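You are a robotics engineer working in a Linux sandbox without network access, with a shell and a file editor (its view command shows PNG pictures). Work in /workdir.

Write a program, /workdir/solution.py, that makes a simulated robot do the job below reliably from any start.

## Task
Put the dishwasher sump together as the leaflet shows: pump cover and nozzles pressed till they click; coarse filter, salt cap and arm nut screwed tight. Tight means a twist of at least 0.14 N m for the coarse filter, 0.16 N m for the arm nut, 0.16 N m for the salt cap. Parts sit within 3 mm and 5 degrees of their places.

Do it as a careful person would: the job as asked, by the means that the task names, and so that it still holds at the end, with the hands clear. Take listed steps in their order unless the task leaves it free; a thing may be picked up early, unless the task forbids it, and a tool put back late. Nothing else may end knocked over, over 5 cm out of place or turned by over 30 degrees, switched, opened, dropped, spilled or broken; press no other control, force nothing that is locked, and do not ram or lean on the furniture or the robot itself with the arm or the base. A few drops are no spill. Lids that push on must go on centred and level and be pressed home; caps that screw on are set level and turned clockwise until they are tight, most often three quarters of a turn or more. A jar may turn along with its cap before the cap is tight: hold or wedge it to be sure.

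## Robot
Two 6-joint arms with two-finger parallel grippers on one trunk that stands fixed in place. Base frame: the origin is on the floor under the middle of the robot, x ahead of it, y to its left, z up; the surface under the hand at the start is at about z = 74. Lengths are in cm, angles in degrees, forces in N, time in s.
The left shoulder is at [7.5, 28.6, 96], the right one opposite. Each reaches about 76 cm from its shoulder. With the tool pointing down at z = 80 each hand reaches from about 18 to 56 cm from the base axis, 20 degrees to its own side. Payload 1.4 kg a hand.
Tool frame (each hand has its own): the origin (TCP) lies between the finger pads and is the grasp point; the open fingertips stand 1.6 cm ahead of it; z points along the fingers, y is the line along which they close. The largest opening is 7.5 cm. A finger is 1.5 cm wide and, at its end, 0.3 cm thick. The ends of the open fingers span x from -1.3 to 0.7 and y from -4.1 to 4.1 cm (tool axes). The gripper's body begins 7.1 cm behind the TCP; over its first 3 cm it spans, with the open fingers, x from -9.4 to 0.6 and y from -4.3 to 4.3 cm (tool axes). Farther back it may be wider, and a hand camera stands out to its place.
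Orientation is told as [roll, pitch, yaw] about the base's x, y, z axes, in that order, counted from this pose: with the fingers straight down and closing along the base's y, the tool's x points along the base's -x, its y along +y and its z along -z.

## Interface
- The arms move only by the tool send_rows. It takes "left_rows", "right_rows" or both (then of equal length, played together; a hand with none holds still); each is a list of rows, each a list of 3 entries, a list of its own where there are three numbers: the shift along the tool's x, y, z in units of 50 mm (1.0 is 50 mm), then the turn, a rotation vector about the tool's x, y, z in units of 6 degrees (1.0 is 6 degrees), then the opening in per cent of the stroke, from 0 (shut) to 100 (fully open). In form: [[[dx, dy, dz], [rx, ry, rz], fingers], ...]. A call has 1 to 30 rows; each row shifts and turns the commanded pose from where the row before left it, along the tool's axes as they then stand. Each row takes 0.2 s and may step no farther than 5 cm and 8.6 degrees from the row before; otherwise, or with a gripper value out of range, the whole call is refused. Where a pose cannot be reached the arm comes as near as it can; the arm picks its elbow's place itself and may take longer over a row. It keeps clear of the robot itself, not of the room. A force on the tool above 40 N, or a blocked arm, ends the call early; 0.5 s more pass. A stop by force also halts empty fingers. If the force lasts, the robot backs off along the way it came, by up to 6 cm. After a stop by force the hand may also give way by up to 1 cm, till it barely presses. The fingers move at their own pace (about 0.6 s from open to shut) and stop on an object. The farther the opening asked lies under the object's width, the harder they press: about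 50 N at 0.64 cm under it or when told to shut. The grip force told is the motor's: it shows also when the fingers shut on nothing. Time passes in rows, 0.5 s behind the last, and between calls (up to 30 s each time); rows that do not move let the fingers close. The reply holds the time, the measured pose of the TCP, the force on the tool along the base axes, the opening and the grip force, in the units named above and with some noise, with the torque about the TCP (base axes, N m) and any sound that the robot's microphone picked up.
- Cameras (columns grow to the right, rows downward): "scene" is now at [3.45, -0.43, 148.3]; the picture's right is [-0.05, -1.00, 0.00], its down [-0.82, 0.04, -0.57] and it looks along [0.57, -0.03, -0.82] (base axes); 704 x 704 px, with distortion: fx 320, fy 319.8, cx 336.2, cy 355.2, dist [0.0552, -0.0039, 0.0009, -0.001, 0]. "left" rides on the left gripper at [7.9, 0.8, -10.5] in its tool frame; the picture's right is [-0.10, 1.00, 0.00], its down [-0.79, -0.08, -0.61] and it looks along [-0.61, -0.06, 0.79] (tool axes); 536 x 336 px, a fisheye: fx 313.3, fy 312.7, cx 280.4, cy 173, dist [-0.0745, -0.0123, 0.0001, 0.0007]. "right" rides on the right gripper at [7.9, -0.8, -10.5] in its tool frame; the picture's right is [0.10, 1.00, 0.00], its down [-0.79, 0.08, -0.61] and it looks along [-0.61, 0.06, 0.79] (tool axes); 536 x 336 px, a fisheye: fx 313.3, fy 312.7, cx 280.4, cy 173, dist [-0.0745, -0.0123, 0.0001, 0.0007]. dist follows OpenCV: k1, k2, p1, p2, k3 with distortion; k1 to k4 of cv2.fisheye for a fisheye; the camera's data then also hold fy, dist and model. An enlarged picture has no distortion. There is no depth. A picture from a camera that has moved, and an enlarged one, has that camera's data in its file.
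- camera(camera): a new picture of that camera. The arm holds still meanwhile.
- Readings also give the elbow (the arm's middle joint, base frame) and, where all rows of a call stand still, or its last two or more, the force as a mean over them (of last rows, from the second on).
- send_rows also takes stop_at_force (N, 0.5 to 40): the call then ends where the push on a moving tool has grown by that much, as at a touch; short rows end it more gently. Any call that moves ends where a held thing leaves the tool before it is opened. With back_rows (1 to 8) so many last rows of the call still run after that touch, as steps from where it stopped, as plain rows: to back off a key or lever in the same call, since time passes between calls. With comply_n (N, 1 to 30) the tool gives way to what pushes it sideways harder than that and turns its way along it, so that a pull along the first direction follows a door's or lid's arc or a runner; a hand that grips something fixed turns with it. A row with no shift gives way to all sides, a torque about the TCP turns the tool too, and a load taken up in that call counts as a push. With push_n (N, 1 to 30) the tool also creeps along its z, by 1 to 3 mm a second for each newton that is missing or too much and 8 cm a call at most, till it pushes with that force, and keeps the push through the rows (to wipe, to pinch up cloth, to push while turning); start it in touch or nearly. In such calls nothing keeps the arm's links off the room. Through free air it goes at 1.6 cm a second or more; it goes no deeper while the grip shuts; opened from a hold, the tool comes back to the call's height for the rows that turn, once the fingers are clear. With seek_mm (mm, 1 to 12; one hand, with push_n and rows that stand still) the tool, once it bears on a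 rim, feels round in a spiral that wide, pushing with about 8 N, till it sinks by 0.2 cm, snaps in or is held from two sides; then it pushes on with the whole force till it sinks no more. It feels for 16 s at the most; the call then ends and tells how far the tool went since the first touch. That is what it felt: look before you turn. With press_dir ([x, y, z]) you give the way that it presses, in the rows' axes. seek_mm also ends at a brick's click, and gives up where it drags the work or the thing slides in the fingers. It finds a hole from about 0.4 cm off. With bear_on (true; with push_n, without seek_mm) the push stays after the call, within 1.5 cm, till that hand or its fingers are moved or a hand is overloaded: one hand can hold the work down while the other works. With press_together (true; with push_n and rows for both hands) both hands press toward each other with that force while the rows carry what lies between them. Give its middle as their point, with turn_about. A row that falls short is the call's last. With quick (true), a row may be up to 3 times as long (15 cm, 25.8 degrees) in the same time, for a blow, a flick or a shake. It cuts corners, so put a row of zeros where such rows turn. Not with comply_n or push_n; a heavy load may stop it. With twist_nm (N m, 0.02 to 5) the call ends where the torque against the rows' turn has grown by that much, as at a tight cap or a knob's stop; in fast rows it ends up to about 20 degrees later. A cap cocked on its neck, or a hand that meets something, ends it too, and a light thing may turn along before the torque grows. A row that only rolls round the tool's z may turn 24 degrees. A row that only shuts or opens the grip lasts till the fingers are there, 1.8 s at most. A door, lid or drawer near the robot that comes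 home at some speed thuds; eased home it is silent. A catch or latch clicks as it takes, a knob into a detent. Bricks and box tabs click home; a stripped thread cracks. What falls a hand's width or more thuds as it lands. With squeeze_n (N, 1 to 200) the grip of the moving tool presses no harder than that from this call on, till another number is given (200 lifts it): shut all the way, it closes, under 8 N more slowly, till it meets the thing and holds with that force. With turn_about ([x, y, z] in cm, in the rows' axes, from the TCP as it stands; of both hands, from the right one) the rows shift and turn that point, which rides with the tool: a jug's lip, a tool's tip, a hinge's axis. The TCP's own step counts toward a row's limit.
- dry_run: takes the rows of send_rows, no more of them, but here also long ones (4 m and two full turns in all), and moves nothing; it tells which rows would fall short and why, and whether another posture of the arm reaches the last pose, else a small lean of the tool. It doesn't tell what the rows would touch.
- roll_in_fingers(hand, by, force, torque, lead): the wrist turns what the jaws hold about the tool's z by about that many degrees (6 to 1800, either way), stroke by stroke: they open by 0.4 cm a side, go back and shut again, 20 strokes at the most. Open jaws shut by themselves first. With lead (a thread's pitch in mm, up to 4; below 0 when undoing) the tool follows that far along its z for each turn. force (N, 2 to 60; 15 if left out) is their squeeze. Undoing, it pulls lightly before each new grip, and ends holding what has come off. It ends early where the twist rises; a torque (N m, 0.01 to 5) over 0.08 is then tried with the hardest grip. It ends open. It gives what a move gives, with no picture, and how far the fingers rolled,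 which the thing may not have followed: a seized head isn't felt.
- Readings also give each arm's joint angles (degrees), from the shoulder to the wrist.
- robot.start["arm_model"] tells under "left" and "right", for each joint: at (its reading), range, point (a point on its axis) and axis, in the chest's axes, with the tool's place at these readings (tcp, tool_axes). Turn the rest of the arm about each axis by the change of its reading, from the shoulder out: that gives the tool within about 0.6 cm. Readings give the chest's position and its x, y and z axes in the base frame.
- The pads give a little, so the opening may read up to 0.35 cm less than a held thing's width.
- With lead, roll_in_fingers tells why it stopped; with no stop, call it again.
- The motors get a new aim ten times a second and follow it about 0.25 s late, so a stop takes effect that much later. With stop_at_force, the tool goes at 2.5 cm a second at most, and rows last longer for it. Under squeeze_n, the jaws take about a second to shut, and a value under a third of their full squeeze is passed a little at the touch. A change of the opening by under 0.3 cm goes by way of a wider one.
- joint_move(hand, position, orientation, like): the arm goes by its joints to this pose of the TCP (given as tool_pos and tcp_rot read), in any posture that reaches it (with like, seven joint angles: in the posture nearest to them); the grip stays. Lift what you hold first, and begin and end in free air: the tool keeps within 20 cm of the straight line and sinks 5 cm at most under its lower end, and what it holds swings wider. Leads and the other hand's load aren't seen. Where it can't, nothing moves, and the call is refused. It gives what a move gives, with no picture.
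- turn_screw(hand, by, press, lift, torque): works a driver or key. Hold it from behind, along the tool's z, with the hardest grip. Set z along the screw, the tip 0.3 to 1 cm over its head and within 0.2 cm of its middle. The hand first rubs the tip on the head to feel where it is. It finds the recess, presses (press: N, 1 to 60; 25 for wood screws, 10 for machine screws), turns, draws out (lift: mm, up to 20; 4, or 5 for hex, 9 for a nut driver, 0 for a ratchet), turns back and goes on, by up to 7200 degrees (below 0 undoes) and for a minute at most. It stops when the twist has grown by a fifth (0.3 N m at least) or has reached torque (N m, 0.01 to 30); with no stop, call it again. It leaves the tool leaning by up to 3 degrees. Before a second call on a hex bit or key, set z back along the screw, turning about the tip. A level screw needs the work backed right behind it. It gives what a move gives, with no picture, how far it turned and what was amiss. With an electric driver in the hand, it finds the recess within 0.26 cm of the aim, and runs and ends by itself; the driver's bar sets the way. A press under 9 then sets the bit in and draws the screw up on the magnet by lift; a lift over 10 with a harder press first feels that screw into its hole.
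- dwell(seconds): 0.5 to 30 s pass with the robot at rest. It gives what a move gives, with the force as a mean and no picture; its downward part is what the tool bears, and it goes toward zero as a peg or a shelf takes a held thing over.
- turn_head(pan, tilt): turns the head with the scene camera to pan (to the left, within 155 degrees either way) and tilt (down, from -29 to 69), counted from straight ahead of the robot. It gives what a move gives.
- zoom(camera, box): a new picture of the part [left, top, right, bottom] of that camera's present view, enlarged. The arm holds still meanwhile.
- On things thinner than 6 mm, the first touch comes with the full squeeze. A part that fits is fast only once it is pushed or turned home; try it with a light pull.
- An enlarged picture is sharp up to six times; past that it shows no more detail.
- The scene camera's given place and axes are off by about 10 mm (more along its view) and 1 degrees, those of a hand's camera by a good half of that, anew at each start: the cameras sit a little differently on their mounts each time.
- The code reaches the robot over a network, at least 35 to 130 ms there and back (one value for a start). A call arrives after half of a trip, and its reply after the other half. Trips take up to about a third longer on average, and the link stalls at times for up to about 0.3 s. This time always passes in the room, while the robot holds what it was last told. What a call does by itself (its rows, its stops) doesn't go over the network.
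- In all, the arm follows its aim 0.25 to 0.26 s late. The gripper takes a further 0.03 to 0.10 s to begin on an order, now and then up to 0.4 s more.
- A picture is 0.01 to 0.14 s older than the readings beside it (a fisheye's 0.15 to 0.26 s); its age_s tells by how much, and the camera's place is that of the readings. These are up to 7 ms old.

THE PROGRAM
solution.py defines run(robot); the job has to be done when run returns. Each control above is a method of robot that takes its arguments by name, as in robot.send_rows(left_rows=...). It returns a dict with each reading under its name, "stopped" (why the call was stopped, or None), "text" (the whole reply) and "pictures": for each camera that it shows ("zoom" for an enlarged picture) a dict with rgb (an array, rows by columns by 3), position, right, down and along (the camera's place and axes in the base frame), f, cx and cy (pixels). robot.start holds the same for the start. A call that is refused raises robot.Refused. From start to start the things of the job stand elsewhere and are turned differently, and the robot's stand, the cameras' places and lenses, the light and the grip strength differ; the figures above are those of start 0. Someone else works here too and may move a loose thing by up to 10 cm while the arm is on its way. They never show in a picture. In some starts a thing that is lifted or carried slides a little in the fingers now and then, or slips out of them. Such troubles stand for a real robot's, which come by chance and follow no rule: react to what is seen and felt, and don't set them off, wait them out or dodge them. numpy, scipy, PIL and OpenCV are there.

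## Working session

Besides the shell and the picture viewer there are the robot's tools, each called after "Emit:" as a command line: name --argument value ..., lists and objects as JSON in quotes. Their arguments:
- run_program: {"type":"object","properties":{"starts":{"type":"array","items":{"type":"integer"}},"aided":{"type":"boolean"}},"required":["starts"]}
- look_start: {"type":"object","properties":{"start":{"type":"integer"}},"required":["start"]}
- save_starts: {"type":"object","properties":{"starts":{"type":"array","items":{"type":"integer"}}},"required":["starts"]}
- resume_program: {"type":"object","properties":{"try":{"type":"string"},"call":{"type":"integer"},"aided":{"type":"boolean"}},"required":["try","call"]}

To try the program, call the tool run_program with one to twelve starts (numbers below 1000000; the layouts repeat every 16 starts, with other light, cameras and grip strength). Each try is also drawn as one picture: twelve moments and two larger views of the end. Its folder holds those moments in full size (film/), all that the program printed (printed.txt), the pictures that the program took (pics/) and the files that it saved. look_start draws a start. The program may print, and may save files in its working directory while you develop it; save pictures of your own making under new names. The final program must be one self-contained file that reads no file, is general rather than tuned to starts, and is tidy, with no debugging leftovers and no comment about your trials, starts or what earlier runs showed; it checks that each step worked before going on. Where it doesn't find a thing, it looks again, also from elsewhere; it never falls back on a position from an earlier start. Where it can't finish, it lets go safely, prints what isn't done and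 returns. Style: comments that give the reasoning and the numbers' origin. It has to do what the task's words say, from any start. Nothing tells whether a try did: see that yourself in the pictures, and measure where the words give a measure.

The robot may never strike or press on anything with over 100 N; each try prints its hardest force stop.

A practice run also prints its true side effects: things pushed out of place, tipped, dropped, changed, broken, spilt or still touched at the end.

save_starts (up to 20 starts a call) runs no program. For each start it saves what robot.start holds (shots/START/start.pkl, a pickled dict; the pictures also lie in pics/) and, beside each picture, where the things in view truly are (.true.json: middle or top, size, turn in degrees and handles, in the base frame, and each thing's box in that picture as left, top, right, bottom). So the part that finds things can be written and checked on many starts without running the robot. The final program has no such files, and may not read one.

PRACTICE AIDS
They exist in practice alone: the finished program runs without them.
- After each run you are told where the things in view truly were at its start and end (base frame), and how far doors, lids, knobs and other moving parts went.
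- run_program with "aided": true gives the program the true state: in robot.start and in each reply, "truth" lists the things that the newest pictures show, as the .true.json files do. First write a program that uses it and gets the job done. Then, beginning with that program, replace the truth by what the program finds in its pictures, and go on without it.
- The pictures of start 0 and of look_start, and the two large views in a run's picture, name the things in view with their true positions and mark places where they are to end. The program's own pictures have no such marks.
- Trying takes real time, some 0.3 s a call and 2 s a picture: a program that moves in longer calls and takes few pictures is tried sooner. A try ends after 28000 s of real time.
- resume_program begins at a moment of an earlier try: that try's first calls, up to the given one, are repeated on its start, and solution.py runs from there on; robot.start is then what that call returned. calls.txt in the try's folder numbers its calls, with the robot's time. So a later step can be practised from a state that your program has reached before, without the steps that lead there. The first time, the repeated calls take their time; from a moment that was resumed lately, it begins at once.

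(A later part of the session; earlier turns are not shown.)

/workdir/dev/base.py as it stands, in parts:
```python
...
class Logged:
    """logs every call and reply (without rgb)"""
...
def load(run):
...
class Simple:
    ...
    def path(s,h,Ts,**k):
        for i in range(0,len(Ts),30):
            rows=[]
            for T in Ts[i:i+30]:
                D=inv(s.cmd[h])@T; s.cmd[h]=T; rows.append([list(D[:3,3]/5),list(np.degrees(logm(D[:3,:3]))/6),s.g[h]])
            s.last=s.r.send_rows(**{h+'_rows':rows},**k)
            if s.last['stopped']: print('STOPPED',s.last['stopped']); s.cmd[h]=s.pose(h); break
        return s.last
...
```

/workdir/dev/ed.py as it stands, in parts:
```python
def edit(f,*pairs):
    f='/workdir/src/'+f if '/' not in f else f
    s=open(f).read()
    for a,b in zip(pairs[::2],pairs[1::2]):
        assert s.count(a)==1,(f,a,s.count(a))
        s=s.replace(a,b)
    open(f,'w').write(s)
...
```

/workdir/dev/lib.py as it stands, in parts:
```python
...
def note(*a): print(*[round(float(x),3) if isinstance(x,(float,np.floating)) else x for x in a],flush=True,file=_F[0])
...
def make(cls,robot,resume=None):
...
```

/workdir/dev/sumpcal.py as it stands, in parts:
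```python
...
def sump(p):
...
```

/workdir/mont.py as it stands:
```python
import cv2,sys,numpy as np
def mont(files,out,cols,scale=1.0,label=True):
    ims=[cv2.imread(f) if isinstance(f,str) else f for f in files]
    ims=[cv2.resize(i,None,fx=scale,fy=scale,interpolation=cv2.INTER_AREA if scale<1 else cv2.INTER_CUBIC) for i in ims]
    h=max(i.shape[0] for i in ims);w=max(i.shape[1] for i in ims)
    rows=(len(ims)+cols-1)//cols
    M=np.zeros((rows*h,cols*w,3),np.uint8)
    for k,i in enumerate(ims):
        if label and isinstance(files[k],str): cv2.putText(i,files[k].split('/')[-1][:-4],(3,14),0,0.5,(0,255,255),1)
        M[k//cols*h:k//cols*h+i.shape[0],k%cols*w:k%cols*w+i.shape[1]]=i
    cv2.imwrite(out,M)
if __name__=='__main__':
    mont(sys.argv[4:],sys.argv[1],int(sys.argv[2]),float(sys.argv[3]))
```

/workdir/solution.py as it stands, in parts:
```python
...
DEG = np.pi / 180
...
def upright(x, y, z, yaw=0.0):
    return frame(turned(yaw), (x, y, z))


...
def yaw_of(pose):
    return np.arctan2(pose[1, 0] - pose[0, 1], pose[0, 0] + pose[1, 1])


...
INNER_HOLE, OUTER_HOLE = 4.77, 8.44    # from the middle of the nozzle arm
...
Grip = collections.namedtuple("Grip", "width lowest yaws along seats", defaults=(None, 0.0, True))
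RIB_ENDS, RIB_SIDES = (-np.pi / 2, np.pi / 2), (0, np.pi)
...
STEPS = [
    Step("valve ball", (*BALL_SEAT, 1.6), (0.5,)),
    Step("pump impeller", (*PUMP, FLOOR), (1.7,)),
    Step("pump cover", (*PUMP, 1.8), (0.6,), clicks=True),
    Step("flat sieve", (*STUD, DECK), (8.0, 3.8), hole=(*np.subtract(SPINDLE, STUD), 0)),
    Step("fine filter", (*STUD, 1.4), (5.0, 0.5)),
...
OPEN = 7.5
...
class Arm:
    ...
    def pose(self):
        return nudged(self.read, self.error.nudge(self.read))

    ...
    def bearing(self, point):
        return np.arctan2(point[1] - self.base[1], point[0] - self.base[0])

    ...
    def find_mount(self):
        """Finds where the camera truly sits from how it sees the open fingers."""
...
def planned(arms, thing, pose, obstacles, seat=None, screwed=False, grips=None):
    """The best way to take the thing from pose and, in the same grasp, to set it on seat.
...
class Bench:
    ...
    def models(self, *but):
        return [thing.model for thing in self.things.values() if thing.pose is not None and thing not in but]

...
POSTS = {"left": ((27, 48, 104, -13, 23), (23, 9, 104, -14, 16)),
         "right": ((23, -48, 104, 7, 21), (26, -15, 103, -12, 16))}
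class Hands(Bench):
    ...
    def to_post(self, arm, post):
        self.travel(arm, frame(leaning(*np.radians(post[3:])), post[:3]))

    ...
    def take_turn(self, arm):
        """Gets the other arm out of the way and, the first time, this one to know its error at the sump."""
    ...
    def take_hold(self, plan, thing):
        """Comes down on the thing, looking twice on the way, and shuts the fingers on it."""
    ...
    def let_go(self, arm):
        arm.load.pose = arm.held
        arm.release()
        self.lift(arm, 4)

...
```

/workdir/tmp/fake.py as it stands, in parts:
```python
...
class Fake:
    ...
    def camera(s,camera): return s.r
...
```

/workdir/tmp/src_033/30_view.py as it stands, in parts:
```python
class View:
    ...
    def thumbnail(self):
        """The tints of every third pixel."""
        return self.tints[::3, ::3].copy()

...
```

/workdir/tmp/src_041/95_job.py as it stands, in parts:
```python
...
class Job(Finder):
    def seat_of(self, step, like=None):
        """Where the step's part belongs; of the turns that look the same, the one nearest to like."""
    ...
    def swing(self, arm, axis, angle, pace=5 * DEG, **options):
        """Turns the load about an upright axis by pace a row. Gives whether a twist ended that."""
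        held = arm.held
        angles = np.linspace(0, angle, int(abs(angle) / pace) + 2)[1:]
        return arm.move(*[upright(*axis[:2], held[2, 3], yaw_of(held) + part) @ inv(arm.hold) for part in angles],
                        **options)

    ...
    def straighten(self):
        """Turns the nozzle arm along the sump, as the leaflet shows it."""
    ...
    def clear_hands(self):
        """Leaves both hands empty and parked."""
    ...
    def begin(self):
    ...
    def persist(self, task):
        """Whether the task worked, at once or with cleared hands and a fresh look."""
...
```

```bash
cd /workdir && cat dev/full.py; cat dev/ed.py; cat dev/build.py | head -60; grep -n "straighten" src/*.py; tail -12 runs/042_start6020/calls.txt; grep -n "class Job" -A22 solution.py | head -60; grep -n "def __init__" -A16 solution.py | sed -n '/self.things/,+12p' | head -40
```

```text
import sys; sys.path.insert(0,'/workdir/dev')
from lib import *
def run(robot):
    make(Job,robot).run()
def edit(f,*pairs):
    f='/workdir/src/'+f if '/' not in f else f
    s=open(f).read()
    for a,b in zip(pairs[::2],pairs[1::2]):
        assert s.count(a)==1,(f,a,s.count(a))
        s=s.replace(a,b)
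    open(f,'w').write(s)
def between(f,a,b,new):
    """replaces from a up to (not including) b"""
    f='/workdir/src/'+f if '/' not in f else f
    s=open(f).read(); assert s.count(a)==1,(a,s.count(a)); i=s.index(a); j=s.index(b,i+1) if b else len(s)
    open(f,'w').write(s[:i]+new+s[j:])
import ast,glob,re,sys
src=open('/workdir/src/00_head.txt').read()+''.join(open(f).read() for f in sorted(glob.glob('/workdir/src/*.py')))
lines=src.split('\n'); drop=set()
def devcall(n): return isinstance(n,ast.Expr) and isinstance(n.value,ast.Call) and getattr(n.value.func,'id','') in('note','dump')
for n in ast.walk(ast.parse(src)):
    if devcall(n): drop|=set(range(n.lineno-1,n.end_lineno))
out='\n'.join(l for i,l in enumerate(lines) if i not in drop and not l.rstrip().endswith('#dev'))
out=re.sub(r'\n{4,}','\n\n\n',out).rstrip()+'\n'
tree=ast.parse(out)
for w in('note(','dump(','truth','extra(','checkpoint','#dev','open(',' U)','robot.last'):
    bad=[l for l in out.split('\n') if re.search(r'(?<![\w_])'+re.escape(w),l)]
    assert not bad,(w,bad)
names={n.id for n in ast.walk(tree) if isinstance(n,ast.Name) and isinstance(n.ctx,ast.Load)}
attrs={n.attr for n in ast.walk(tree) if isinstance(n,ast.Attribute) and isinstance(n.ctx,ast.Load)}
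defs={n.name for n in ast.walk(tree) if isinstance(n,(ast.FunctionDef,ast.ClassDef))}|{n.id for n in ast.walk(tree) if isinstance(n,ast.Name) and isinstance(n.ctx,ast.Store)}|{n.attr for n in ast.walk(tree) if isinstance(n,ast.Attribute) and isinstance(n.ctx,ast.Store)}|{a.arg for n in ast.walk(tree) if isinstance(n,ast.arguments) for a in n.args+n.kwonlyargs+[x for x in(n.vararg,n.kwarg) if x]}
import builtins
imported={(a.asname or a.name) for n in ast.walk(tree) if isinstance(n,(ast.Import,ast.ImportFrom)) for a in n.names}
print('unused',sorted((defs|imported)-names-attrs-{'_','run','__init__'})); print('undefined',sorted(names-defs-imported-set(dir(builtins))))
print('long',[(i+1,len(l)) for i,l in enumerate(out.split('\n')) if len(l)>120], len(out.split('\n')),'lines')
open(sys.argv[1] if sys.argv[1:] else '/workdir/solution.py','w').write(out)
src/80_plan.py:9:FULL_STRETCH = 50.7              # of 51.6 cm: the readings go astray as the elbow straightens
src/95_job.py:216:    def straighten(self):
src/95_job.py:258:            self.straighten()
src/95_job.py:333:        tasks.append(("laying the nozzle arm along the sump", self.straighten))
888 1657.5 s send_rows
889 1657.9 s zoom
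890 1658.0 s zoom
891 1662.0 s dwell
892 1662.1 s zoom
893 1662.2 s zoom
894 1663.7 s zoom
895 1663.8 s zoom
896 1667.5 s send_rows
897 1667.6 s zoom
898 1667.7 s zoom
899 1675.2 s send_rows
1950:class Job(Finder):
1951-    def seat_of(self, step, like=None):
1952-        """Where the step's part belongs; of the turns that look the same, the one nearest to like."""
1953-        mate, period = self.things[step.mate].pose, self.things[step.part].period
1954-        seat = upright(*apply(mate, step.place), yaw_of(mate))
1955-        if like is None:
1956-            return seat
1957-        astray = wrapped(yaw_of(like) - yaw_of(seat), period) if period and not step.thread else 0
1958-        return upright(*seat[:3, 3], yaw_of(like) - astray)
1959-
1960-    def outward(self, step):
1961-        """For a nozzle, the way from the spindle to its hole; for other parts zero."""
1962-        if step.mate != self.bar.name:
1963-            return np.zeros(3)
1964-        return np.sign(step.place[0]) * turned(yaw_of(self.bar.pose))[:, 0]
1965-
1966-    def pressed_seat(self, step, like):
1967-        """The nozzle arm has play: it tips by 3.3 degrees under a nozzle, which has to lean with it."""
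1968-        return nudged(self.seat_of(step, like), np.r_[0, 0, 0, 3.3 * DEG * np.cross(UP, self.outward(step))])
1969-
1970-    def align(self, arm, step):
1971-        """Looks afresh at the load and at what it goes on to. Gives the seat."""
1972-        view = self.sight_load(arm)
1390-        self.things = make_kit()
1391-        self.sump, self.board, self.bar = (self.things[name] for name in ("sump", "peg board", "nozzle arm"))
1392-        self.loose = [self.board] + [self.things[step.part] for step in STEPS]
1393-        self.arms = {side: Arm(robot, side) for side in ("left", "right")}
1394-
1395-    def models(self, *but):
1396-        return [thing.model for thing in self.things.values() if thing.pose is not None and thing not in but]
1397-
1398-    def sight(self, arm, thing, views, looseness, least=0.55):
1399-        """Fits a resting thing in hand views and learns from it where the arm is. Gives the fit."""
1400-        tool = arm.pose
1401-        to_thing = lever(thing.pose[:3, 3] - tool[:3, 3])
1402-        prior = to_thing @ (2 * arm.error.spread(arm.read) + doubt(0.05, 0.05, 0.2, 0.2)) @ to_thing.T + looseness
```

```bash
cd /workdir && sed -n 216,240p src/95_job.py; cat dev/lib.py; grep -n "OUTER_HOLE *=\|OUTER_HOLE =" src/*.py
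```

```text
    def straighten(self):
        """Turns the nozzle arm along the sump, as the leaflet shows it."""
        bar, arm = self.bar, self.arms["right"]
        step = next(step for step in STEPS if step.part == bar.name)
        grips = [Grip(2.55, 0.4, RIB_SIDES, side * (INNER_HOLE + OUTER_HOLE) / 2) for side in (-1, 1)]
        for _ in range(7):
            self.take_turn(arm)
            yaw = arm.bearing(bar.centre)
            self.travel(arm, frame(leaning(yaw, 22 * DEG), bar.centre + turned(yaw) @ (-4, 0, 9)))
            self.sight_bar(arm)
            seat = self.seat_of(step, bar.pose)
            angle = wrapped(yaw_of(seat) - yaw_of(bar.pose))
            note("STRAIGHT", angle / DEG)
            if abs(angle) < 2.5 * DEG:
                return
            plan = planned(self.arms.values(), bar, bar.pose, self.models(bar), grips=grips)
            self.take_hold(plan, bar)
            for _ in range(2):
                plan.arm.make_up(plan.arm.pose[:3, 3], height=0)
                angle = wrapped(yaw_of(seat) - yaw_of(plan.arm.held))
                self.swing(plan.arm, seat[:3, 3], np.clip(angle, -0.2, 0.2), DEG)
            self.let_go(plan.arm)
            bar.tried = ()
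        raise Mishap("the nozzle arm does not lie along the sump")

import sys,contextlib,itertools,collections,functools,dataclasses; sys.path.insert(0,'/workdir/dev'); sys.path.insert(0,'/workdir')
from base import *
from mont import mont
from scipy.spatial.transform import Rotation
from scipy.linalg import block_diag
_F=[None]
def note(*a): print(*[round(float(x),3) if isinstance(x,(float,np.floating)) else x for x in a],flush=True,file=_F[0])
U=np.array([1,1,1,57.3,57.3,57.3])
for _f in sorted(glob.glob('/workdir/src/*.py')): exec(compile(open(_f).read(),_f,'exec'))
def told(p): return frame(Rotation.from_matrix(np.array([p['right'],p['down'],p['along']]).T).as_matrix(),p['position'])
def rgbpic(p): p=dict(p); p['rgb']=cv2.imread(p['file'])[...,::-1].copy(); return p
def draw(v,pts,col=(0,0,255),im=None,s=1):
    if im is None: im=cv2.resize(v.rgb[...,::-1].copy(),None,fx=s,fy=s,interpolation=cv2.INTER_CUBIC)
    for u in v.pixels(pts): cv2.circle(im,tuple(np.clip(((u+.5)*s-.5)*16,-1e6,1e6).astype(int).tolist()),10,col,-1,cv2.LINE_AA,4)
    return im
_n=[0]; _R=[None]
def dump(views,thing,fit,others):
    if _R[0] is None: return
    for v in views:
        _n[0]+=1
        im=draw(v,v.edges([(thing.shape,fit.pose)],others)[0]); cv2.drawContours(im,cv2.findContours(v.blind,cv2.RETR_LIST,cv2.CHAIN_APPROX_SIMPLE)[0],-1,(255,128,0),1)
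        cv2.imwrite(f'fit_{_R[0].n:04d}_{_n[0]:03d}_{thing.name.replace(" ","")}.jpg',im)
        with open('fits.pkl','ab') as f: pickle.dump(dict(n=_R[0].n,k=_n[0],name=thing.name,png=cv2.imencode('.png',v.rgb)[1],f=v.f,c=v.centre,pose=v.pose,blind=cv2.imencode('.png',v.blind)[1],fit=tuple(fit),others={t.name:t.pose for t in _R[0].job.things.values() if t.pose is not None and t is not thing}),f)
def fits(run):
    if not os.path.exists(run+'/fits.pkl'): return
    with open(run+'/fits.pkl','rb') as f:
        while True:
            try: yield pickle.load(f)
            except EOFError: return
def viewof(d):
    v=View(dict(rgb=cv2.imdecode(d['png'],1),f=d['f'],cx=d['c'][0]+.5,cy=d['c'][1]+.5),d['pose']); v.blind=cv2.imdecode(d['blind'],0); return v
def checkpoint(J,tag):
    d=dict(eye=J.eye,lens=J.lens,things={n:t.pose for n,t in J.things.items()},loose=[t.name for t in J.loose],fast=[t.name for t in J.things.values() if t.fast],left=J.left,arms={h:{k:(v.name if k=='load' and v else v) for k,v in a.__dict__.items() if k not in('robot','reply')} for h,a in J.arms.items()})
    pickle.dump(d,open(f'ck_{J.robot.n}.pkl','wb')); note('CK',J.robot.n,tag,'t=%.0f cpu=%.0f sim=%.0f'%(time.time()-J.t0,time.process_time(),J.robot.last.get('time_s',0)))
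def make(cls,robot,resume=None):
    R=Logged(robot); _R[0]=R; _F[0]=open('notes.txt','w')
    if resume:
        st=pickle.load(open('/workdir/shots/0/start.pkl','rb')); R.start={**st,**{k:v for k,v in robot.start.items() if k!='pictures'}}
    J=cls(R); R.job=J; J.t0=time.time()
    if resume:
        d=pickle.load(open(glob.glob(f'/workdir/runs/{resume[0]}*/ck_{resume[1]}.pkl')[0],'rb')); R.n=resume[1]; J.eye,J.lens=d['eye'],d['lens']
        for n,p in d['things'].items(): J.things[n].pose=p
        J.loose=[J.things[n] for n in d['loose']]; J.left=len(d['loose'])
        for n in d['fast']: J.things[n].fast=True
        for h,a in J.arms.items():
            a.__dict__.update(d['arms'][h]); a.load=a.load and J.things[a.load]
    return J
def extra(r): return [l for l in r['text'].split('\n') if not l.startswith(('left_','right_','time_s','chest','head','left joints','right joints','stops so far'))]

def truth(r,thing):
    T=[t for t in r.get("truth",[]) if thing.name.startswith(t["name"])]
    if thing.pose is not None: T=sorted(T,key=lambda t:norm(t['centre']-thing.centre))[:1]
    return [(t["centre"], t["foot_top_z"], t["tilt"], t["yaw"]) for t in T]

def packed(v): return v and dict(png=cv2.imencode('.png',v.rgb)[1],f=v.f,c=v.centre,pose=v.pose,blind=cv2.imencode('.png',v.blind)[1],mat=v.mat)
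def stray_note(J,kind,v,thing,centre,found,wide=None,before=None):
    T=truth(J.robot.last,thing); T=sorted(T,key=lambda t:norm(t[0]-centre))[:1]
    note('  ',kind,J.robot.n,centre,*['%.2f%s%d'%(s,np.round(apply(p,thing.shape.middle),1),tilt_of(p)/DEG) for s,p in found[:3]],'true',[(t[0],t[2]) for t in T])
    im=draw(v,v.edges([(thing.shape,found[0][1])],J.models())[0]) if found else v.rgb[...,::-1]
    cv2.imwrite(f'stray_{J.robot.n:04d}_{kind}.jpg',im)
    with open('stray.pkl','ab') as f: pickle.dump(dict(n=J.robot.n,kind=kind,name=thing.name,view=packed(v),wide=packed(wide),before=before,centre=centre,found=found,truth=T,others={t.name:t.pose for t in J.things.values() if t.pose is not None}),f)
def strays(run):
    with open('/workdir/runs/'+run+'/stray.pkl','rb') as f:
        while True:
            try: yield pickle.load(f)
            except EOFError: return
def unpacked(d):
    v=viewof(d); v.mat=d['mat']; return v
src/50_kit.py:13:INNER_HOLE, OUTER_HOLE = 4.77, 8.44    # from the middle of the nozzle arm
```

```bash
cd /workdir && python - <<'EOF'
import sys; sys.path.insert(0,'dev')
from ed import *
edit('95_job.py',
'''    def straighten(self):
        """Turns the nozzle arm along the sump, as the leaflet shows it."""
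''','''    def straighten(self, finely=False):
        """Turns the nozzle arm along the sump, as the leaflet shows it, to within half of the 5 degrees allowed.

        Finely: the first strokes also aim to bring the outer nozzles within half of the 3 mm allowed.
        """
''',
'''        for _ in range(7):
            self.take_turn(arm)
            yaw = arm.bearing(bar.centre)''','''        for strokes in range(7):
            self.take_turn(arm)
            yaw = arm.bearing(bar.centre)''',
'''            if abs(angle) < 2.5 * DEG:
                return
            plan = planned(self.arms.values(), bar''','''            if abs(angle) < (0.15 / OUTER_HOLE if finely and strokes < 4 else 2.5 * DEG):
                return
            plan = planned(self.arms.values(), bar''',
'''along the sump", self.straighten))''','''along the sump", functools.partial(self.straighten, finely=True)))''')
EOF
cat > dev/square.py <<'EOF'
import sys; sys.path.insert(0,'/workdir/dev')
from lib import *
def run(robot):
    R=Logged(robot)
    st=pickle.load(open('/workdir/shots/0/start.pkl','rb'))
    robot.start.update({k:v for k,v in st.items() if k not in robot.start or k=='pictures'})
    J=make(Job,robot); J.begin()
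    for s in STEPS:
        t=J.things[s.part]; t.pose=J.seat_of(s); t.fast=bool(s.thread or s.clicks); J.loose.remove(t)
    def tell(tag):
        r=J.robot.camera(camera='right')
        print(tag,J.robot.n,[(t['name'][:6],t['centre'],t['yaw'],t['tilt']) for t in r['truth'] if t['name'] in('nozzle arm','yellow nozzle','green nozzle','arm nut')],flush=True)
    bar=J.bar
    for kick in (None,2,-2,6,-4):
        if kick:
            grips=[Grip(2.55,0.4,RIB_SIDES,side*(INNER_HOLE+OUTER_HOLE)/2) for side in(-1,1)]
            plan=planned(J.arms.values(),bar,bar.pose,J.models(bar),grips=grips); J.take_hold(plan,bar)
            J.swing(plan.arm,bar.pose[:3,3],kick*DEG,DEG); J.let_go(plan.arm); bar.tried=(); tell('kicked')
        J.persist(functools.partial(J.straighten,finely=True)); note('--'); tell('squared')
    J.clear_hands(); tell('end')
EOF
cp dev/square.py solution.py
```

```text
(no output)
```

Emit:
resume_program --try "042_start6020" --call 899 --aided true

```text
start 6020: the program crashed; ended at 1737 s after 16 calls; force stops 0; side effects: none; picture: runs/043_start6020/film.png
truly, at the start (base frame, cm): pump impeller middle [42.5, -31.7, 76.3], turned -90.0 degrees; valve ball middle [42.4, -46.9, 76.0], turned 0.0 degrees; flat sieve middle [37.3, 24.5, 76.0], turned -101.0 degrees; fine filter middle [61.3, 12.1, 77.0], turned -90.0 degrees; thrust ring middle [42.5, -37.1, 75.7], turned -90.0 degrees; nozzle arm middle [60.9, -32.0, 75.0], turned -118.0 degrees; pump cover middle [58.4, 25.0, 75.5], turned -103.0 degrees; coarse filter middle [50.7, 13.7, 77.6], turned -110.0 degrees; arm nut middle [42.4, -42.3, 76.0], turned -90.0 degrees; yellow nozzle middle [35.9, -41.3, 75.6], turned -90.0 degrees; green nozzle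 middle [36.0, -31.3, 75.6], turned -90.0 degrees; green nozzle middle [35.9, -46.3, 75.6], turned -90.0 degrees; yellow nozzle middle [36.0, -36.3, 75.6], turned -90.0 degrees; salt cap middle [67.2, -49.1, 74.9], turned -68.0 degrees; sieve rest middle [37.6, 25.7, 74.7], turned -101.0 degrees; brass thumb nut middle [44.5, 49.5, 75.7], turned -90.0 degrees
truly, at the end (base frame, cm): pump impeller middle [51.2, 1.8, 76.2], turned -51.0 degrees; valve ball middle [45.4, 2.5, 76.5], turned 42.0 degrees; flat sieve middle [48.8, -4.0, 79.8], turned -89.0 degrees; fine filter middle [48.4, -4.5, 78.4], turned -105.0 degrees; thrust ring middle [50.8, -10.8, 83.4], turned -57.0 degrees; nozzle arm middle [50.8, -10.8, 84.8], turned -88.0 degrees; pump cover middle [51.2, 1.8, 77.3], turned -92.0 degrees; coarse filter middle [48.5, -4.5, 79.7], turned 80.0 degrees; arm nut middle [50.8, -10.8, 86.7], turned -21.0 degrees; yellow nozzle middle [51.1, -19.3, 85.4], turned -61.0 degrees; green nozzle middle [50.6, -6.0, 85.4], turned -64.0 degrees; green nozzle middle [51.0, -15.6, 85.4], turned -40.0 degrees; yellow nozzle middle [50.5, -2.3, 85.4], turned -60.0 degrees; salt cap middle [45.0, -17.8, 80.2], turned -179.0 degrees; peg board middle [39.9, -38.8, 74.9], turned -90.0 degrees; sieve rest middle [37.5, 25.6, 74.7], turned -101.0 degrees
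Traceback (most recent call last):
  File "solution.py", line 7, in run
    J=make(Job,robot); J.begin()
                       ~~~~~~~^^
  File "/workdir/src/95_job.py", line 315, in begin
    self.find_sump()
    ~~~~~~~~~~~~~~^^
  File "/workdir/src/92_finder.py", line 59, in find_sump
    raise Mishap(f"the {arm.side} camera does not see the sump")
lib.Mishap: the left camera does not see the sump
```

```bash
cd /workdir && sed -n 20,64p src/92_finder.py; ls runs/039_start4/ck_* | tail -2; python - <<'EOF'
import re
s=open('dev/square.py').read()
s=s.replace("J=make(Job,robot); J.begin()","""J=make(Job,robot)
    for arm in J.arms.values():
        arm.opening=OPEN; J.to_post(arm,POSTS[arm.side][0]); arm.find_mount()
    d=pickle.load(open(sorted(glob.glob('/workdir/runs/039_start4/ck_*.pkl'))[-1],'rb')); J.eye,J.lens=d['eye'],d['lens']
    for n,p in d['things'].items(): J.things[n].pose=p""")
open('dev/square.py','w').write(s)
EOF
cp dev/square.py solution.py
```

```text
class Finder(Hands):
    def __init__(self, robot):
        super().__init__(robot)
        self.lens = self.eye = self.mat = None    # of the head's camera
        self.decoys = []                          # what bears pictures of the parts

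    def head_view(self, points):
        return View(zoomed(self.robot, "scene", self.lens, apply(inv(self.eye), points)), self.eye, self.mat)

    def sump_seen(self, look):
        """Where a camera sees the sump, or None. Six degrees off, it mistakes the table's height by 4 cm."""
        region, model = (34, 64, -24, 12), [(self.sump.shape, np.eye(4))]
        view = look(corners_of(np.add(region, (0, 0, -10, 10))))
        found = [entry for height in (-4, -2, 0, 2, 4)
                 for entry in searched(view, self.sump, grid(region, 0.6) + height * UP, [])]
        for score, guess in best_first(found)[:3]:
            view = look(around(self.sump, 2, guess))
            ray = unit(guess[:3, 3] - view.pose[:3, 3])
            fit = fitted([view], model, guess, doubt(0.3, 0.3, 2, 2) + block_diag(2 * np.outer(ray, ray), 0 * DOWN))
            note("sump", score, fit.quality, fit.count, fit.pose[:3, 3], offset(fit.pose, guess) * U)
            dump([view], self.sump, fit, [])
            if fit.quality > 0.7:
                return fit.pose
        return None

    def find_sump(self):
        """The hands' angles are unsure but their places hardly, so the sump is set by those two places."""
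        sightings = []
        for arm in self.arms.values():
            for post in POSTS[arm.side]:
                self.watch_from(arm, post)
                arm.mat = mat_tints(arm.look(corners_of(HALVES[arm.side])))
                pose = self.sump_seen(arm.look)
                if pose is not None:
                    sightings.append((arm.read, inv(pose) @ arm.pose))
                    break
            else:
                raise Mishap(f"the {arm.side} camera does not see the sump")
        read, seen = np.array(sightings)[..., :3, 3].transpose(1, 0, 2)
        yaw = np.arctan2(*(read[0] - read[1])[1::-1]) - np.arctan2(*(seen[0] - seen[1])[1::-1])
        self.sump.pose = upright(*(read.mean(0) - turned(yaw) @ seen.mean(0))[:2], TABLE, yaw)
        note("SUMP", self.sump.pose[:3, 3], yaw_of(self.sump.pose) / DEG)
        for arm, (tool_read, tool_seen) in zip(self.arms.values(), sightings):ls: cannot access 'runs/039_start4/ck_*': No such file or directory
```

```bash
cd /workdir && f=$(ls -t runs/*/ck_*.pkl | head -1); echo $f; python - <<EOF
import pickle,numpy as np
d=pickle.load(open('$f','rb')); print(np.round(d['things']['sump'],2), d['loose'], d['eye'] is None)
s=open('dev/square.py').read()
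s=s.replace("sorted(glob.glob('/workdir/runs/039_start4/ck_*.pkl'))[-1]","'/workdir/$f'")
s=s.replace("for n,p in d['things'].items(): J.things[n].pose=p","""for n,p in d['things'].items():
        if 'sump' in n or 'leaflet' in n: J.things[n].pose=p
    J.sump.pose=upright(*J.sump.pose[:3,3],round(yaw_of(J.sump.pose)/(np.pi/2))*np.pi/2)""")
open('dev/square.py','w').write(s)
print(list(d['things']))
EOF
cp dev/square.py solution.py
```

```text
runs/037_start2003/ck_1142.pklTraceback (most recent call last):
  File "<stdin>", line 2, in <module>
ModuleNotFoundError: No module named 'lib'
```

Emit:
resume_program --try "042_start6020" --call 899 --aided true

```text
start 6020: the program crashed; ended at 1678 s after 4 calls; force stops 0; side effects: none; picture: runs/044_start6020/film.png
truly, at the start (base frame, cm): pump impeller middle [42.5, -31.7, 76.3], turned -90.0 degrees; valve ball middle [42.4, -46.9, 76.0], turned 0.0 degrees; flat sieve middle [37.3, 24.5, 76.0], turned -101.0 degrees; fine filter middle [61.3, 12.1, 77.0], turned -90.0 degrees; thrust ring middle [42.5, -37.1, 75.7], turned -90.0 degrees; nozzle arm middle [60.9, -32.0, 75.0], turned -118.0 degrees; pump cover middle [58.4, 25.0, 75.5], turned -103.0 degrees; coarse filter middle [50.7, 13.7, 77.6], turned -110.0 degrees; arm nut middle [42.4, -42.3, 76.0], turned -90.0 degrees; yellow nozzle middle [35.9, -41.3, 75.6], turned -90.0 degrees; green nozzle middle [36.0, -31.3, 75.6], turned -90.0 degrees; green nozzle middle [35.9, -46.3, 75.6], turned -90.0 degrees; yellow nozzle middle [36.0, -36.3, 75.6], turned -90.0 degrees; salt cap middle [67.2, -49.1, 74.9], turned -68.0 degrees; sieve rest middle [37.6, 25.7, 74.7], turned -101.0 degrees; brass thumb nut middle [44.5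, 49.5, 75.7], turned -90.0 degrees
truly, at the end (base frame, cm): flat sieve middle [48.8, -4.0, 79.8], turned -89.0 degrees; fine filter middle [48.4, -4.5, 78.4], turned -105.0 degrees; thrust ring middle [50.8, -10.8, 83.4], turned -57.0 degrees; nozzle arm middle [50.8, -10.8, 84.8], turned -88.0 degrees; coarse filter middle [48.5, -4.5, 79.7], turned 80.0 degrees; arm nut middle [50.8, -10.8, 86.7], turned -21.0 degrees; yellow nozzle middle [51.1, -19.3, 85.4], turned -61.0 degrees; green nozzle middle [50.6, -6.0, 85.4], turned -64.0 degrees; green nozzle middle [51.0, -15.6, 85.4], turned -40.0 degrees; yellow nozzle middle [50.5, -2.3, 85.4], turned -60.0 degrees; salt cap middle [45.0, -17.8, 80.2], turned -179.0 degrees; marker ball middle [42.0, 55.0, 76.5], turned -90.0 degrees; brass thumb nut middle [44.5, 49.5, 75.7], turned -90.0 degrees; marker ball middle [42.0, 60.0, 76.5], turned -90.0 degrees; peg board middle [39.9, -38.8, 74.9], turned -90.0 degrees; marker ball middle [47.0, 55.0, 76.5], turned -90.0 degrees
Traceback (most recent call last):
  File "solution.py", line 10, in run
    d=pickle.load(open(sorted(glob.glob('/workdir/runs/039_start4/ck_*.pkl'))[-1],'rb')); J.eye,J.lens=d['eye'],d['lens']
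                       ~~~~~~~~~~~~~~~~~~~~~~~~~~~~~~~~~~~~~~~~~~~~~~~~~~~~~~^^^^
IndexError: list index out of range
```

```bash
cd /workdir && f=runs/037_start2003/ck_1142.pkl; python - <<EOF
import sys; sys.path.insert(0,'dev')
from lib import *
d=pickle.load(open('$f','rb')); print(np.round(d['things']['sump'],2), d['loose'], d['eye'] is None)
s=open('dev/square.py').read()
s=s.replace("sorted(glob.glob('/workdir/runs/039_start4/ck_*.pkl'))[-1]","'/workdir/$f'")
s=s.replace("for n,p in d['things'].items(): J.things[n].pose=p","""for n,p in d['things'].items():
        if 'sump' in n or 'leaflet' in n: J.things[n].pose=p""")
open('dev/square.py','w').write(s)
print(list(d['things']))
EOF
cp dev/square.py solution.py; cat solution.py
```

```text
[[ 0.01  1.    0.   49.13]
 [-1.    0.01  0.   -5.86]
 [ 0.    0.    1.   74.  ]
 [ 0.    0.    0.    1.  ]] ['peg board'] True
['sump', 'leaflet', 'peg board', 'sieve rest', 'valve ball', 'pump impeller', 'pump cover', 'flat sieve', 'fine filter', 'coarse filter', 'salt cap', 'thrust ring', 'nozzle arm', 'arm nut', 'yellow nozzle 1', 'yellow nozzle 2', 'green nozzle 1', 'green nozzle 2']
import sys; sys.path.insert(0,'/workdir/dev')
from lib import *
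def run(robot):
    R=Logged(robot)
    st=pickle.load(open('/workdir/shots/0/start.pkl','rb'))
    robot.start.update({k:v for k,v in st.items() if k not in robot.start or k=='pictures'})
    J=make(Job,robot)
    for arm in J.arms.values():
        arm.opening=OPEN; J.to_post(arm,POSTS[arm.side][0]); arm.find_mount()
    d=pickle.load(open('/workdir/runs/037_start2003/ck_1142.pkl','rb')); J.eye,J.lens=d['eye'],d['lens']
    for n,p in d['things'].items():
        if 'sump' in n or 'leaflet' in n: J.things[n].pose=p
    for s in STEPS:
        t=J.things[s.part]; t.pose=J.seat_of(s); t.fast=bool(s.thread or s.clicks); J.loose.remove(t)
    def tell(tag):
        r=J.robot.camera(camera='right')
        print(tag,J.robot.n,[(t['name'][:6],t['centre'],t['yaw'],t['tilt']) for t in r['truth'] if t['name'] in('nozzle arm','yellow nozzle','green nozzle','arm nut')],flush=True)
    bar=J.bar
    for kick in (None,2,-2,6,-4):
        if kick:
            grips=[Grip(2.55,0.4,RIB_SIDES,side*(INNER_HOLE+OUTER_HOLE)/2) for side in(-1,1)]
            plan=planned(J.arms.values(),bar,bar.pose,J.models(bar),grips=grips); J.take_hold(plan,bar)
            J.swing(plan.arm,bar.pose[:3,3],kick*DEG,DEG); J.let_go(plan.arm); bar.tried=(); tell('kicked')
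        J.persist(functools.partial(J.straighten,finely=True)); note('--'); tell('squared')
    J.clear_hands(); tell('end')
```

Emit:
resume_program --try "042_start6020" --call 899 --aided true

```text
start 6020: the program crashed; ended at 2026 s after 204 calls; force stops 0; side effects: none; picture: runs/045_start6020/film.png
truly, at the start (base frame, cm): pump impeller middle [42.5, -31.7, 76.3], turned -90.0 degrees; valve ball middle [42.4, -46.9, 76.0], turned 0.0 degrees; flat sieve middle [37.3, 24.5, 76.0], turned -101.0 degrees; fine filter middle [61.3, 12.1, 77.0], turned -90.0 degrees; thrust ring middle [42.5, -37.1, 75.7], turned -90.0 degrees; nozzle arm middle [60.9, -32.0, 75.0], turned -118.0 degrees; pump cover middle [58.4, 25.0, 75.5], turned -103.0 degrees; coarse filter middle [50.7, 13.7, 77.6], turned -110.0 degrees; arm nut middle [42.4, -42.3, 76.0], turned -90.0 degrees; yellow nozzle middle [35.9, -41.3, 75.6], turned -90.0 degrees; green nozzle middle [36.0, -31.3, 75.6], turned -90.0 degrees; green nozzle middle [35.9, -46.3, 75.6], turned -90.0 degrees; yellow nozzle middle [36.0, -36.3, 75.6], turned -90.0 degrees; salt cap middle [67.2, -49.1, 74.9], turned -68.0 degrees; sieve rest middle [37.6, 25.7, 74.7], turned -101.0 degrees; brass thumb nut middle [44.5, 49.5, 75.7], turned -90.0 degrees
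truly, at the end (base frame, cm): flat sieve middle [48.8, -4.0, 79.8], turned -89.0 degrees; fine filter middle [48.4, -4.5, 78.4], turned -105.0 degrees; nozzle arm middle [50.8, -10.8, 84.8], turned -88.0 degrees; coarse filter middle [48.5, -4.5, 79.7], turned 80.0 degrees; arm nut middle [50.8, -10.8, 86.7], turned -21.0 degrees; yellow nozzle middle [51.1, -19.3, 85.4], turned -61.0 degrees; green nozzle middle [50.6, -6.0, 85.4], turned -64.0 degrees; green nozzle middle [51.0, -15.6, 85.4], turned -40.0 degrees; yellow nozzle middle [50.5, -2.3, 85.4], turned -60.0 degrees; salt cap middle [45.0, -17.8, 80.2], turned -179.0 degrees; sump leaflet middle [80.0, 6.1, 87.3], turned -95.0 degrees; peg board middle [39.9, -38.8, 74.9], turned -90.0 degrees; sieve rest middle [37.5, 25.6, 74.7], turned -101.0 degrees
Setback: the nozzle arm is not seen at rest on its spindle.
Setback: the nozzle arm is not seen at rest on its spindle.
Setback: the nozzle arm is not seen at rest on its spindle.
Setback: the nozzle arm is not seen at rest on its spindle.
Setback: the nozzle arm is not where it was.
Setback: the nozzle arm is not seen at rest on its spindle.
squared 191 [('nozzle', [50.8, -10.8, 84.8], -88.0, 0), ('arm nu', [50.8, -10.8, 86.7], -21.0, 0), ('yellow', [51.1, -19.3, 85.4], -61.0, 0), ('green ', [50.6, -6.0, 85.4], -64.0, 1), ('green ', [51.0, -15.6, 85.4], -40.0, 1), ('yellow', [50.5, -2.3, 85.4], -60.0, 0)]
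Traceback (most recent call last):
  File "solution.py", line 22, in run
    plan=planned(J.arms.values(),bar,bar.pose,J.models(bar),grips=grips); J.take_hold(plan,bar)
                                                                          ~~~~~~~~~~~^^^^^^^^^^
  File "/workdir/src/90_hands.py", line 89, in take_hold
    raise Mishap(f"the {thing.name} is not where it was")
lib.Mishap: the nozzle arm is not where it was
```

```bash
cd /workdir && head -30 runs/045_start6020/notes.txt | cut -c1-220; ls runs/045_start6020/fit_* | head -3; sed -n 64,72p src/92_finder.py; sed -n 1415,1444p tmp/sol_041.py; python - <<'EOF'
import glob
from PIL import Image
fs=sorted(glob.glob('/workdir/runs/045_start6020/fit_*'))[:4]
sheet=Image.new('RGB',(1600,400))
for i,f in enumerate(fs):
    im=Image.open(f); im.thumbnail((400,400)); sheet.paste(im,(400*i,0))
sheet.save('/workdir/tmp/sheet_045.png')
EOF
```

```text
left mount 0.0
right mount 0.377
  sight sump 0.449 688 [ -2.97  -5.52  -5.74 -12.44   7.83  -7.33]
  sight sump 0.495 974 [-6.18 -2.58 -5.55 -0.42 14.1  -8.56]
  sight sump 0.406 367 [-0.    2.63 -2.58  9.04  5.36 -4.35]
  sight sump 0.472 728 [-4.   -4.33 -5.17 -2.16  6.85 -6.09]
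  sight sump 0.447 877 [-3.08 -4.92 -1.91 -8.68  8.43 -5.31]
  placed nozzle arm 0.252 383 [ 0.23 -0.1   0.16 -0.3   0.4   1.97]
  sight sump 0.437 873 [-3.11 -4.98 -1.82 -8.89  8.54 -5.34]
  placed nozzle arm 0.337 387 [ -0.01   0.06  -0.01  -0.19  -0.5  -56.69]
  sight sump 0.469 1033 [-3.14 -4.29 -3.03 -6.47  8.83 -5.2 ]
  placed nozzle arm 0.313 466 [ 0.   -0.04  0.2   0.48 -0.45 44.32]
  sight sump 0.428 854 [-3.19 -4.32 -3.27 -5.63  8.85 -5.24]
  placed nozzle arm 0.27 424 [  0.17  -0.     0.04  -0.57  -0.21 -14.24]
  sight sump 0.478 845 [-5.05 -4.08 -2.79 -5.01  5.81 -5.07]
  placed nozzle arm 0.334 505 [ -0.11  -0.07  -0.09   0.58   0.6  -24.23]
  sight sump 0.455 591 [-3.2  -4.31 -3.12 -5.94  8.94 -5.11]
  placed nozzle arm 0.293 388 [  0.     0.03   0.05  -0.32   0.3  -22.43]
  sight sump 0.416 849 [ -3.06  -5.28  -0.6  -10.17   4.5   -4.75]
  placed nozzle arm 0.315 385 [  0.02   0.14   0.05  -0.71   0.21 -56.81]
  sight sump 0.459 1036 [-3.19 -4.19 -2.88 -5.48  8.8  -5.16]
  placed nozzle arm 0.336 502 [ 0.01 -0.11 -0.02  1.5   0.18 47.49]
  sight sump 0.434 875 [-3.79 -4.91 -2.25 -8.09 13.97 -5.59]
  placed nozzle arm 0.308 404 [  0.21   0.12   0.14   0.37   0.47 -11.14]
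MISHAP the nozzle arm is not seen at rest on its spindle 31
  sight sump 0.424 679 [-3.12 -5.12 -3.72 -8.86  5.67 -6.33]
  sight sump 0.533 965 [-7.26 -1.87 -5.74  1.85 22.15 -7.75]
  sight sump 0.459 642 [-1.61 -6.76 -3.57 -5.23  5.77 -5.21]
  sight sump 0.437 668 [ -4.06  -4.6   -3.05 -10.54   3.68  -7.66]
  sight sump 0.47 1045 [-3.05 -4.37 -3.4  -5.57  8.43 -5.3 ]
runs/045_start6020/fit_0006_001_sump.jpg
runs/045_start6020/fit_0008_002_sump.jpg
runs/045_start6020/fit_0010_003_sump.jpg
        for arm, (tool_read, tool_seen) in zip(self.arms.values(), sightings):
            arm.error.learn(tool_read, self.sump.pose @ tool_seen, doubt(0.1, 0.1, 0.1, 0.1))

    def aim_head(self):
        """Centres the mat in the head's camera, and locates that by the sump."""
        self.park(*self.arms.values())
        self.robot.turn_head(pan=-8, tilt=57)
        self.lens = self.robot.camera(camera="scene")["pictures"]["scene"]
        self.eye = told_pose(self.lens)
    def sight_sump(self, arm, *more_views):
        # Up to 45 degrees off the camera's axis: wider pictures get too coarse.
        points = apply(inv(arm.pose @ arm.mount), around(self.sump, 2))
        points = points / np.maximum(points[:, 2:], 1e-3)
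        points = np.c_[np.clip(points[:, :2], -0.9, 0.9), np.ones(len(points))]
        view = arm.look(apply(arm.pose @ arm.mount, points))
        return self.sight(arm, self.sump, [view, *more_views], doubt(0, 0, 0, 0))

    def sight_loose(self, arm, thing, margin):
        """Updates where a loose thing lies, as this arm sees it."""
        view = arm.look(around(thing, 0.4 + margin))
        swing = np.clip(25 * margin / thing.shape.reach, 6, 13) if thing.period else 6    # from afar a rib hardly shows
        fit = self.sight(arm, thing, [view], doubt(0.3 * margin, 0.1, 2 if thing.stray else 0.5, swing))
        if fit:
            axes = fit.pose if thing.stray else turned(yaw_of(fit.pose @ inv(thing.pose))) @ thing.pose[:3, :3]
            thing.pose = thing.shape.centred(axes, apply(fit.pose, thing.shape.middle))
        elif 2 * len(view.edges([thing.model], [self.sump.model])[0]) < max(60, len(view.edges([thing.model])[0])):
            return self.sight_sump(arm)    # it has fallen into the tub, which hides it but tells where it is
        return fit

    def sight_placed(self, arm, thing, looseness, *more_views):
        """Updates where a thing on the sump is, from one picture with the sump and one without."""
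        views = [arm.look(around(thing, 0.8)), *more_views]
        self.sight_sump(arm, *views)
        fit = fitted(views, [(thing.shape, np.eye(4))], thing.pose, looseness, self.models(thing))
        if fit.quality < 0.55 or fit.count < 25:
            return False
        thing.pose = fit.pose
        return True
```

View /workdir/tmp/sheet_045.png

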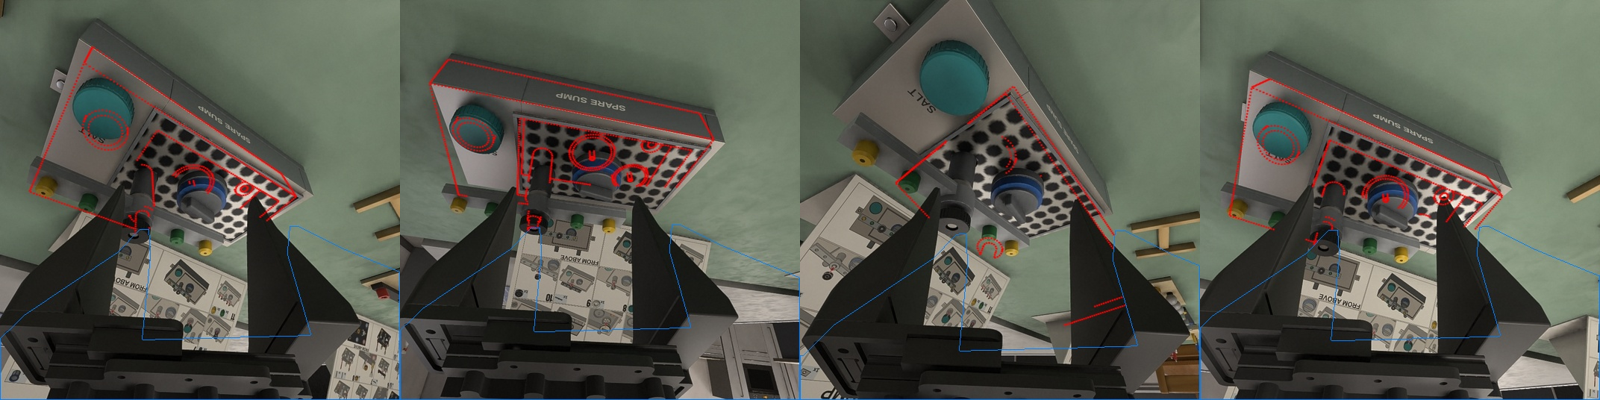

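```bash
cd /workdir && python - <<'EOF'
s=open('dev/square.py').read()
i=s.index("    R=Logged"); j=s.index("    def tell")
s=s[:i]+"    J=make(Job,robot,('037_start2003',1142))\n"+s[j:]
open('dev/square.py','w').write(s)
EOF
cp dev/square.py solution.py; tail -3 runs/037_start2003/calls.txt; grep CK runs/037_start2003/notes.txt | tail -3
```

```text
1141 1970.5 s zoom
1142 1970.7 s zoom
1143 1979.0 s send_rows
PICK yellow nozzle 2 right 7.266 27.0 [ 33.07 -34.52  74.6 ]
CK 1139 laying the nozzle arm along the sump t=2352 cpu=408 sim=0
CK 1142 end t=2357 cpu=411 sim=0
```

Emit:
resume_program --try "037_start2003" --call 1142 --aided true

```text
start 2003: the program ran to its end; ended at 2266 s after 194 calls; force stops 0; side effects: none; picture: runs/046_start2003/film.png
truly, at the start (base frame, cm): pump impeller middle [38.3, -30.4, 76.3], turned -84.0 degrees; valve ball middle [39.8, -45.5, 76.0], turned 6.0 degrees; flat sieve middle [38.2, 20.3, 76.0], turned -104.0 degrees; fine filter middle [60.7, 15.3, 77.0], turned -93.0 degrees; thrust ring middle [38.8, -35.8, 75.7], turned -84.0 degrees; nozzle arm middle [64.8, -34.7, 75.0], turned -86.0 degrees; pump cover middle [73.0, 21.4, 75.5], turned -105.0 degrees; coarse filter middle [56.6, 23.4, 77.6], turned -72.0 degrees; arm nut middle [39.3, -40.9, 76.0], turned -84.0 degrees; yellow nozzle middle [32.8, -40.7, 75.6], turned -84.0 degrees; green nozzle middle [31.8, -30.7, 75.6], turned -84.0 degrees; green nozzle middle [33.3, -45.7, 75.6], turned -84.0 degrees; yellow nozzle middle [32.3, -35.7, 75.6], turned -84.0 degrees; salt cap middle [66.6, -51.8, 74.9], turned -72.0 degrees; sieve rest middle [38.5, 21.5, 74.7], turned -104.0 degrees; peg board middle [36.5, -37.8, 74.9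], turned -84.0 degrees
truly, at the end (base frame, cm): pump impeller middle [51.2, 1.8, 76.2], turned -35.0 degrees; valve ball middle [45.4, 2.5, 76.5], turned 59.0 degrees; flat sieve middle [49.0, -4.0, 79.8], turned -90.0 degrees; fine filter middle [48.5, -4.6, 78.4], turned -114.0 degrees; thrust ring middle [50.8, -10.8, 83.4], turned -55.0 degrees; nozzle arm middle [50.8, -10.8, 84.8], turned -91.0 degrees; pump cover middle [51.2, 1.8, 77.3], turned -90.0 degrees; coarse filter middle [48.5, -4.5, 79.7], turned 20.0 degrees; arm nut middle [50.8, -10.8, 86.7], turned -15.0 degrees; yellow nozzle middle [50.7, -19.3, 85.4], turned -55.0 degrees; green nozzle middle [50.9, -6.0, 85.4], turned -7.0 degrees; green nozzle middle [50.7, -15.6, 85.4], turned -49.0 degrees; yellow nozzle middle [50.9, -2.3, 85.4], turned 15.0 degrees; salt cap middle [45.0, -17.8, 80.2], turned 149.0 degrees; marker ball middle [42.0, 55.0, 76.5], turned -90.0 degrees; brass thumb nut middle [44.5, 49.5, 75.7], turned -90.0 degrees
 -6.0, 0), ('green ', [50.8, -15.6, 85.4], -49.0, 0), ('yellow', [50.8, -2.3, 85.4], 15.0, 1)]
kicked 1211 [('nozzle', [50.8, -10.8, 84.8], -89.0, 0), ('arm nu', [50.8, -10.8, 86.7], -15.0, 0), ('yellow', [51.0, -19.3, 85.4], -53.0, 0), ('green ', [50.7, -6.0, 85.4], -5.0, 0), ('green ', [50.9, -15.6, 85.4], -47.0, 0), ('yellow', [50.6, -2.3, 85.4], 17.0, 1)]
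squared 1233 [('nozzle', [50.8, -10.8, 84.8], -90.0, 0), ('arm nu', [50.8, -10.8, 86.7], -15.0, 0), ('yellow', [50.8, -19.3, 85.4], -55.0, 0), ('green ', [50.8, -6.0, 85.4], -6.0, 0), ('green ', [50.8, -15.6, 85.4], -49.0, 0), ('yellow', [50.8, -2.2, 85.4], 15.0, 1)]
kicked 1246 [('nozzle', [50.8, -10.8, 84.8], -92.0, 0), ('arm nu', [50.8, -10.8, 86.7], -15.0, 0), ('yellow', [50.6, -19.3, 85.4], -56.0, 0), ('green ', [51.0, -6.0, 85.4], -8.0, 0), ('green ', [50.7, -15.6, 85.4], -50.0, 0), ('yellow', [51.1, -2.3, 85.4], 14.0, 1)]
squared 1266 [('nozzle', [50.8, -10.8, 84.8], -90.0, 0), ('arm nu', [50.8, -10.8, 86.7], -15.0, 0), ('yellow', [50.7, -19.3, 85.4], -55.0, 0), ('green ', [50.8, -6.0, 85.4], -6.0, 0), ('green ', [50.7, -15.6, 85.4], -49.0, 0), ('yellow', [50.8, -2.3, 85.4], 15.0, 1)]
kicked 1280 [('nozzle', [50.8, -10.8, 84.8], -84.0, 0), ('arm nu', [50.8, -10.8, 86.7], -15.0, 0), ('yellow', [51.6, -19.2, 85.4], -49.0, 0), ('green ', [50.3, -6.0, 85.4], -1.0, 0), ('green ', [51.3, -15.6, 85.4], -43.0, 0), ('yellow', [50.0, -2.3, 85.4], 21.0, 1)]
squared 1301 [('nozzle', [50.8, -10.8, 84.8], -90.0, 0), ('arm nu', [50.8, -10.8, 86.7], -15.0, 0), ('yellow', [50.8, -19.3, 85.4], -55.0, 0), ('green ', [50.8, -6.0, 85.4], -6.0, 0), ('green ', [50.8, -15.6, 85.4], -49.0, 0), ('yellow', [50.9, -2.2, 85.4], 15.0, 1)]
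kicked 1314 [('nozzle', [50.8, -10.8, 84.8], -94.0, 0), ('arm nu', [50.8, -10.8, 86.7], -15.0, 0), ('yellow', [50.2, -19.2, 85.4], -59.0, 0), ('green ', [51.2, -6.0, 85.4], -10.0, 0), ('green ', [50.5, -15.6, 85.4], -53.0, 0), ('yellow', [51.4, -2.3, 85.4], 11.0, 1)]
squared 1334 [('nozzle', [50.8, -10.8, 84.8], -91.0, 0), ('arm nu', [50.8, -10.8, 86.7], -15.0, 0), ('yellow', [50.7, -19.3, 85.4], -55.0, 0), ('green ', [50.9, -6.0, 85.4], -7.0, 0), ('green ', [50.7, -15.6, 85.4], -49.0, 0), ('yellow', [50.9, -2.3, 85.4], 15.0, 1)]
end 1336 [('nozzle', [50.8, -10.8, 84.8], -91.0, 0), ('arm nu', [50.8, -10.8, 86.7], -15.0, 0), ('yellow', [50.7, -19.3, 85.4], -55.0, 0), ('green ', [50.9, -6.0, 85.4], -7.0, 0), ('green ', [50.7, -15.6, 85.4], -49.0, 0), ('yellow', [50.9, -2.3, 85.4], 15.0, 1)]
```

```bash
cd /workdir && python dev/build.py && diff tmp/sol_041.py solution.py; cp solution.py tmp/sol_047.py; cp -r src tmp/src_047
```

```text
unused []
undefined ['trouble']
long [] 2273 lines
2146,2147c2146,2150
<     def straighten(self):
<         """Turns the nozzle arm along the sump, as the leaflet shows it."""
---
>     def straighten(self, finely=False):
>         """Turns the nozzle arm along the sump, as the leaflet shows it, to within half of the 5 degrees allowed.
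> 
>         Finely: the first strokes also aim to bring the outer nozzles within half of the 3 mm allowed.
>         """
2151c2154
<         for _ in range(7):
---
>         for strokes in range(7):
2158c2161
<             if abs(angle) < 2.5 * DEG:
---
>             if abs(angle) < (0.15 / OUTER_HOLE if finely and strokes < 4 else 2.5 * DEG):
2261c2264
<         tasks.append(("laying the nozzle arm along the sump", self.straighten))
---
>         tasks.append(("laying the nozzle arm along the sump", functools.partial(self.straighten, finely=True)))
```

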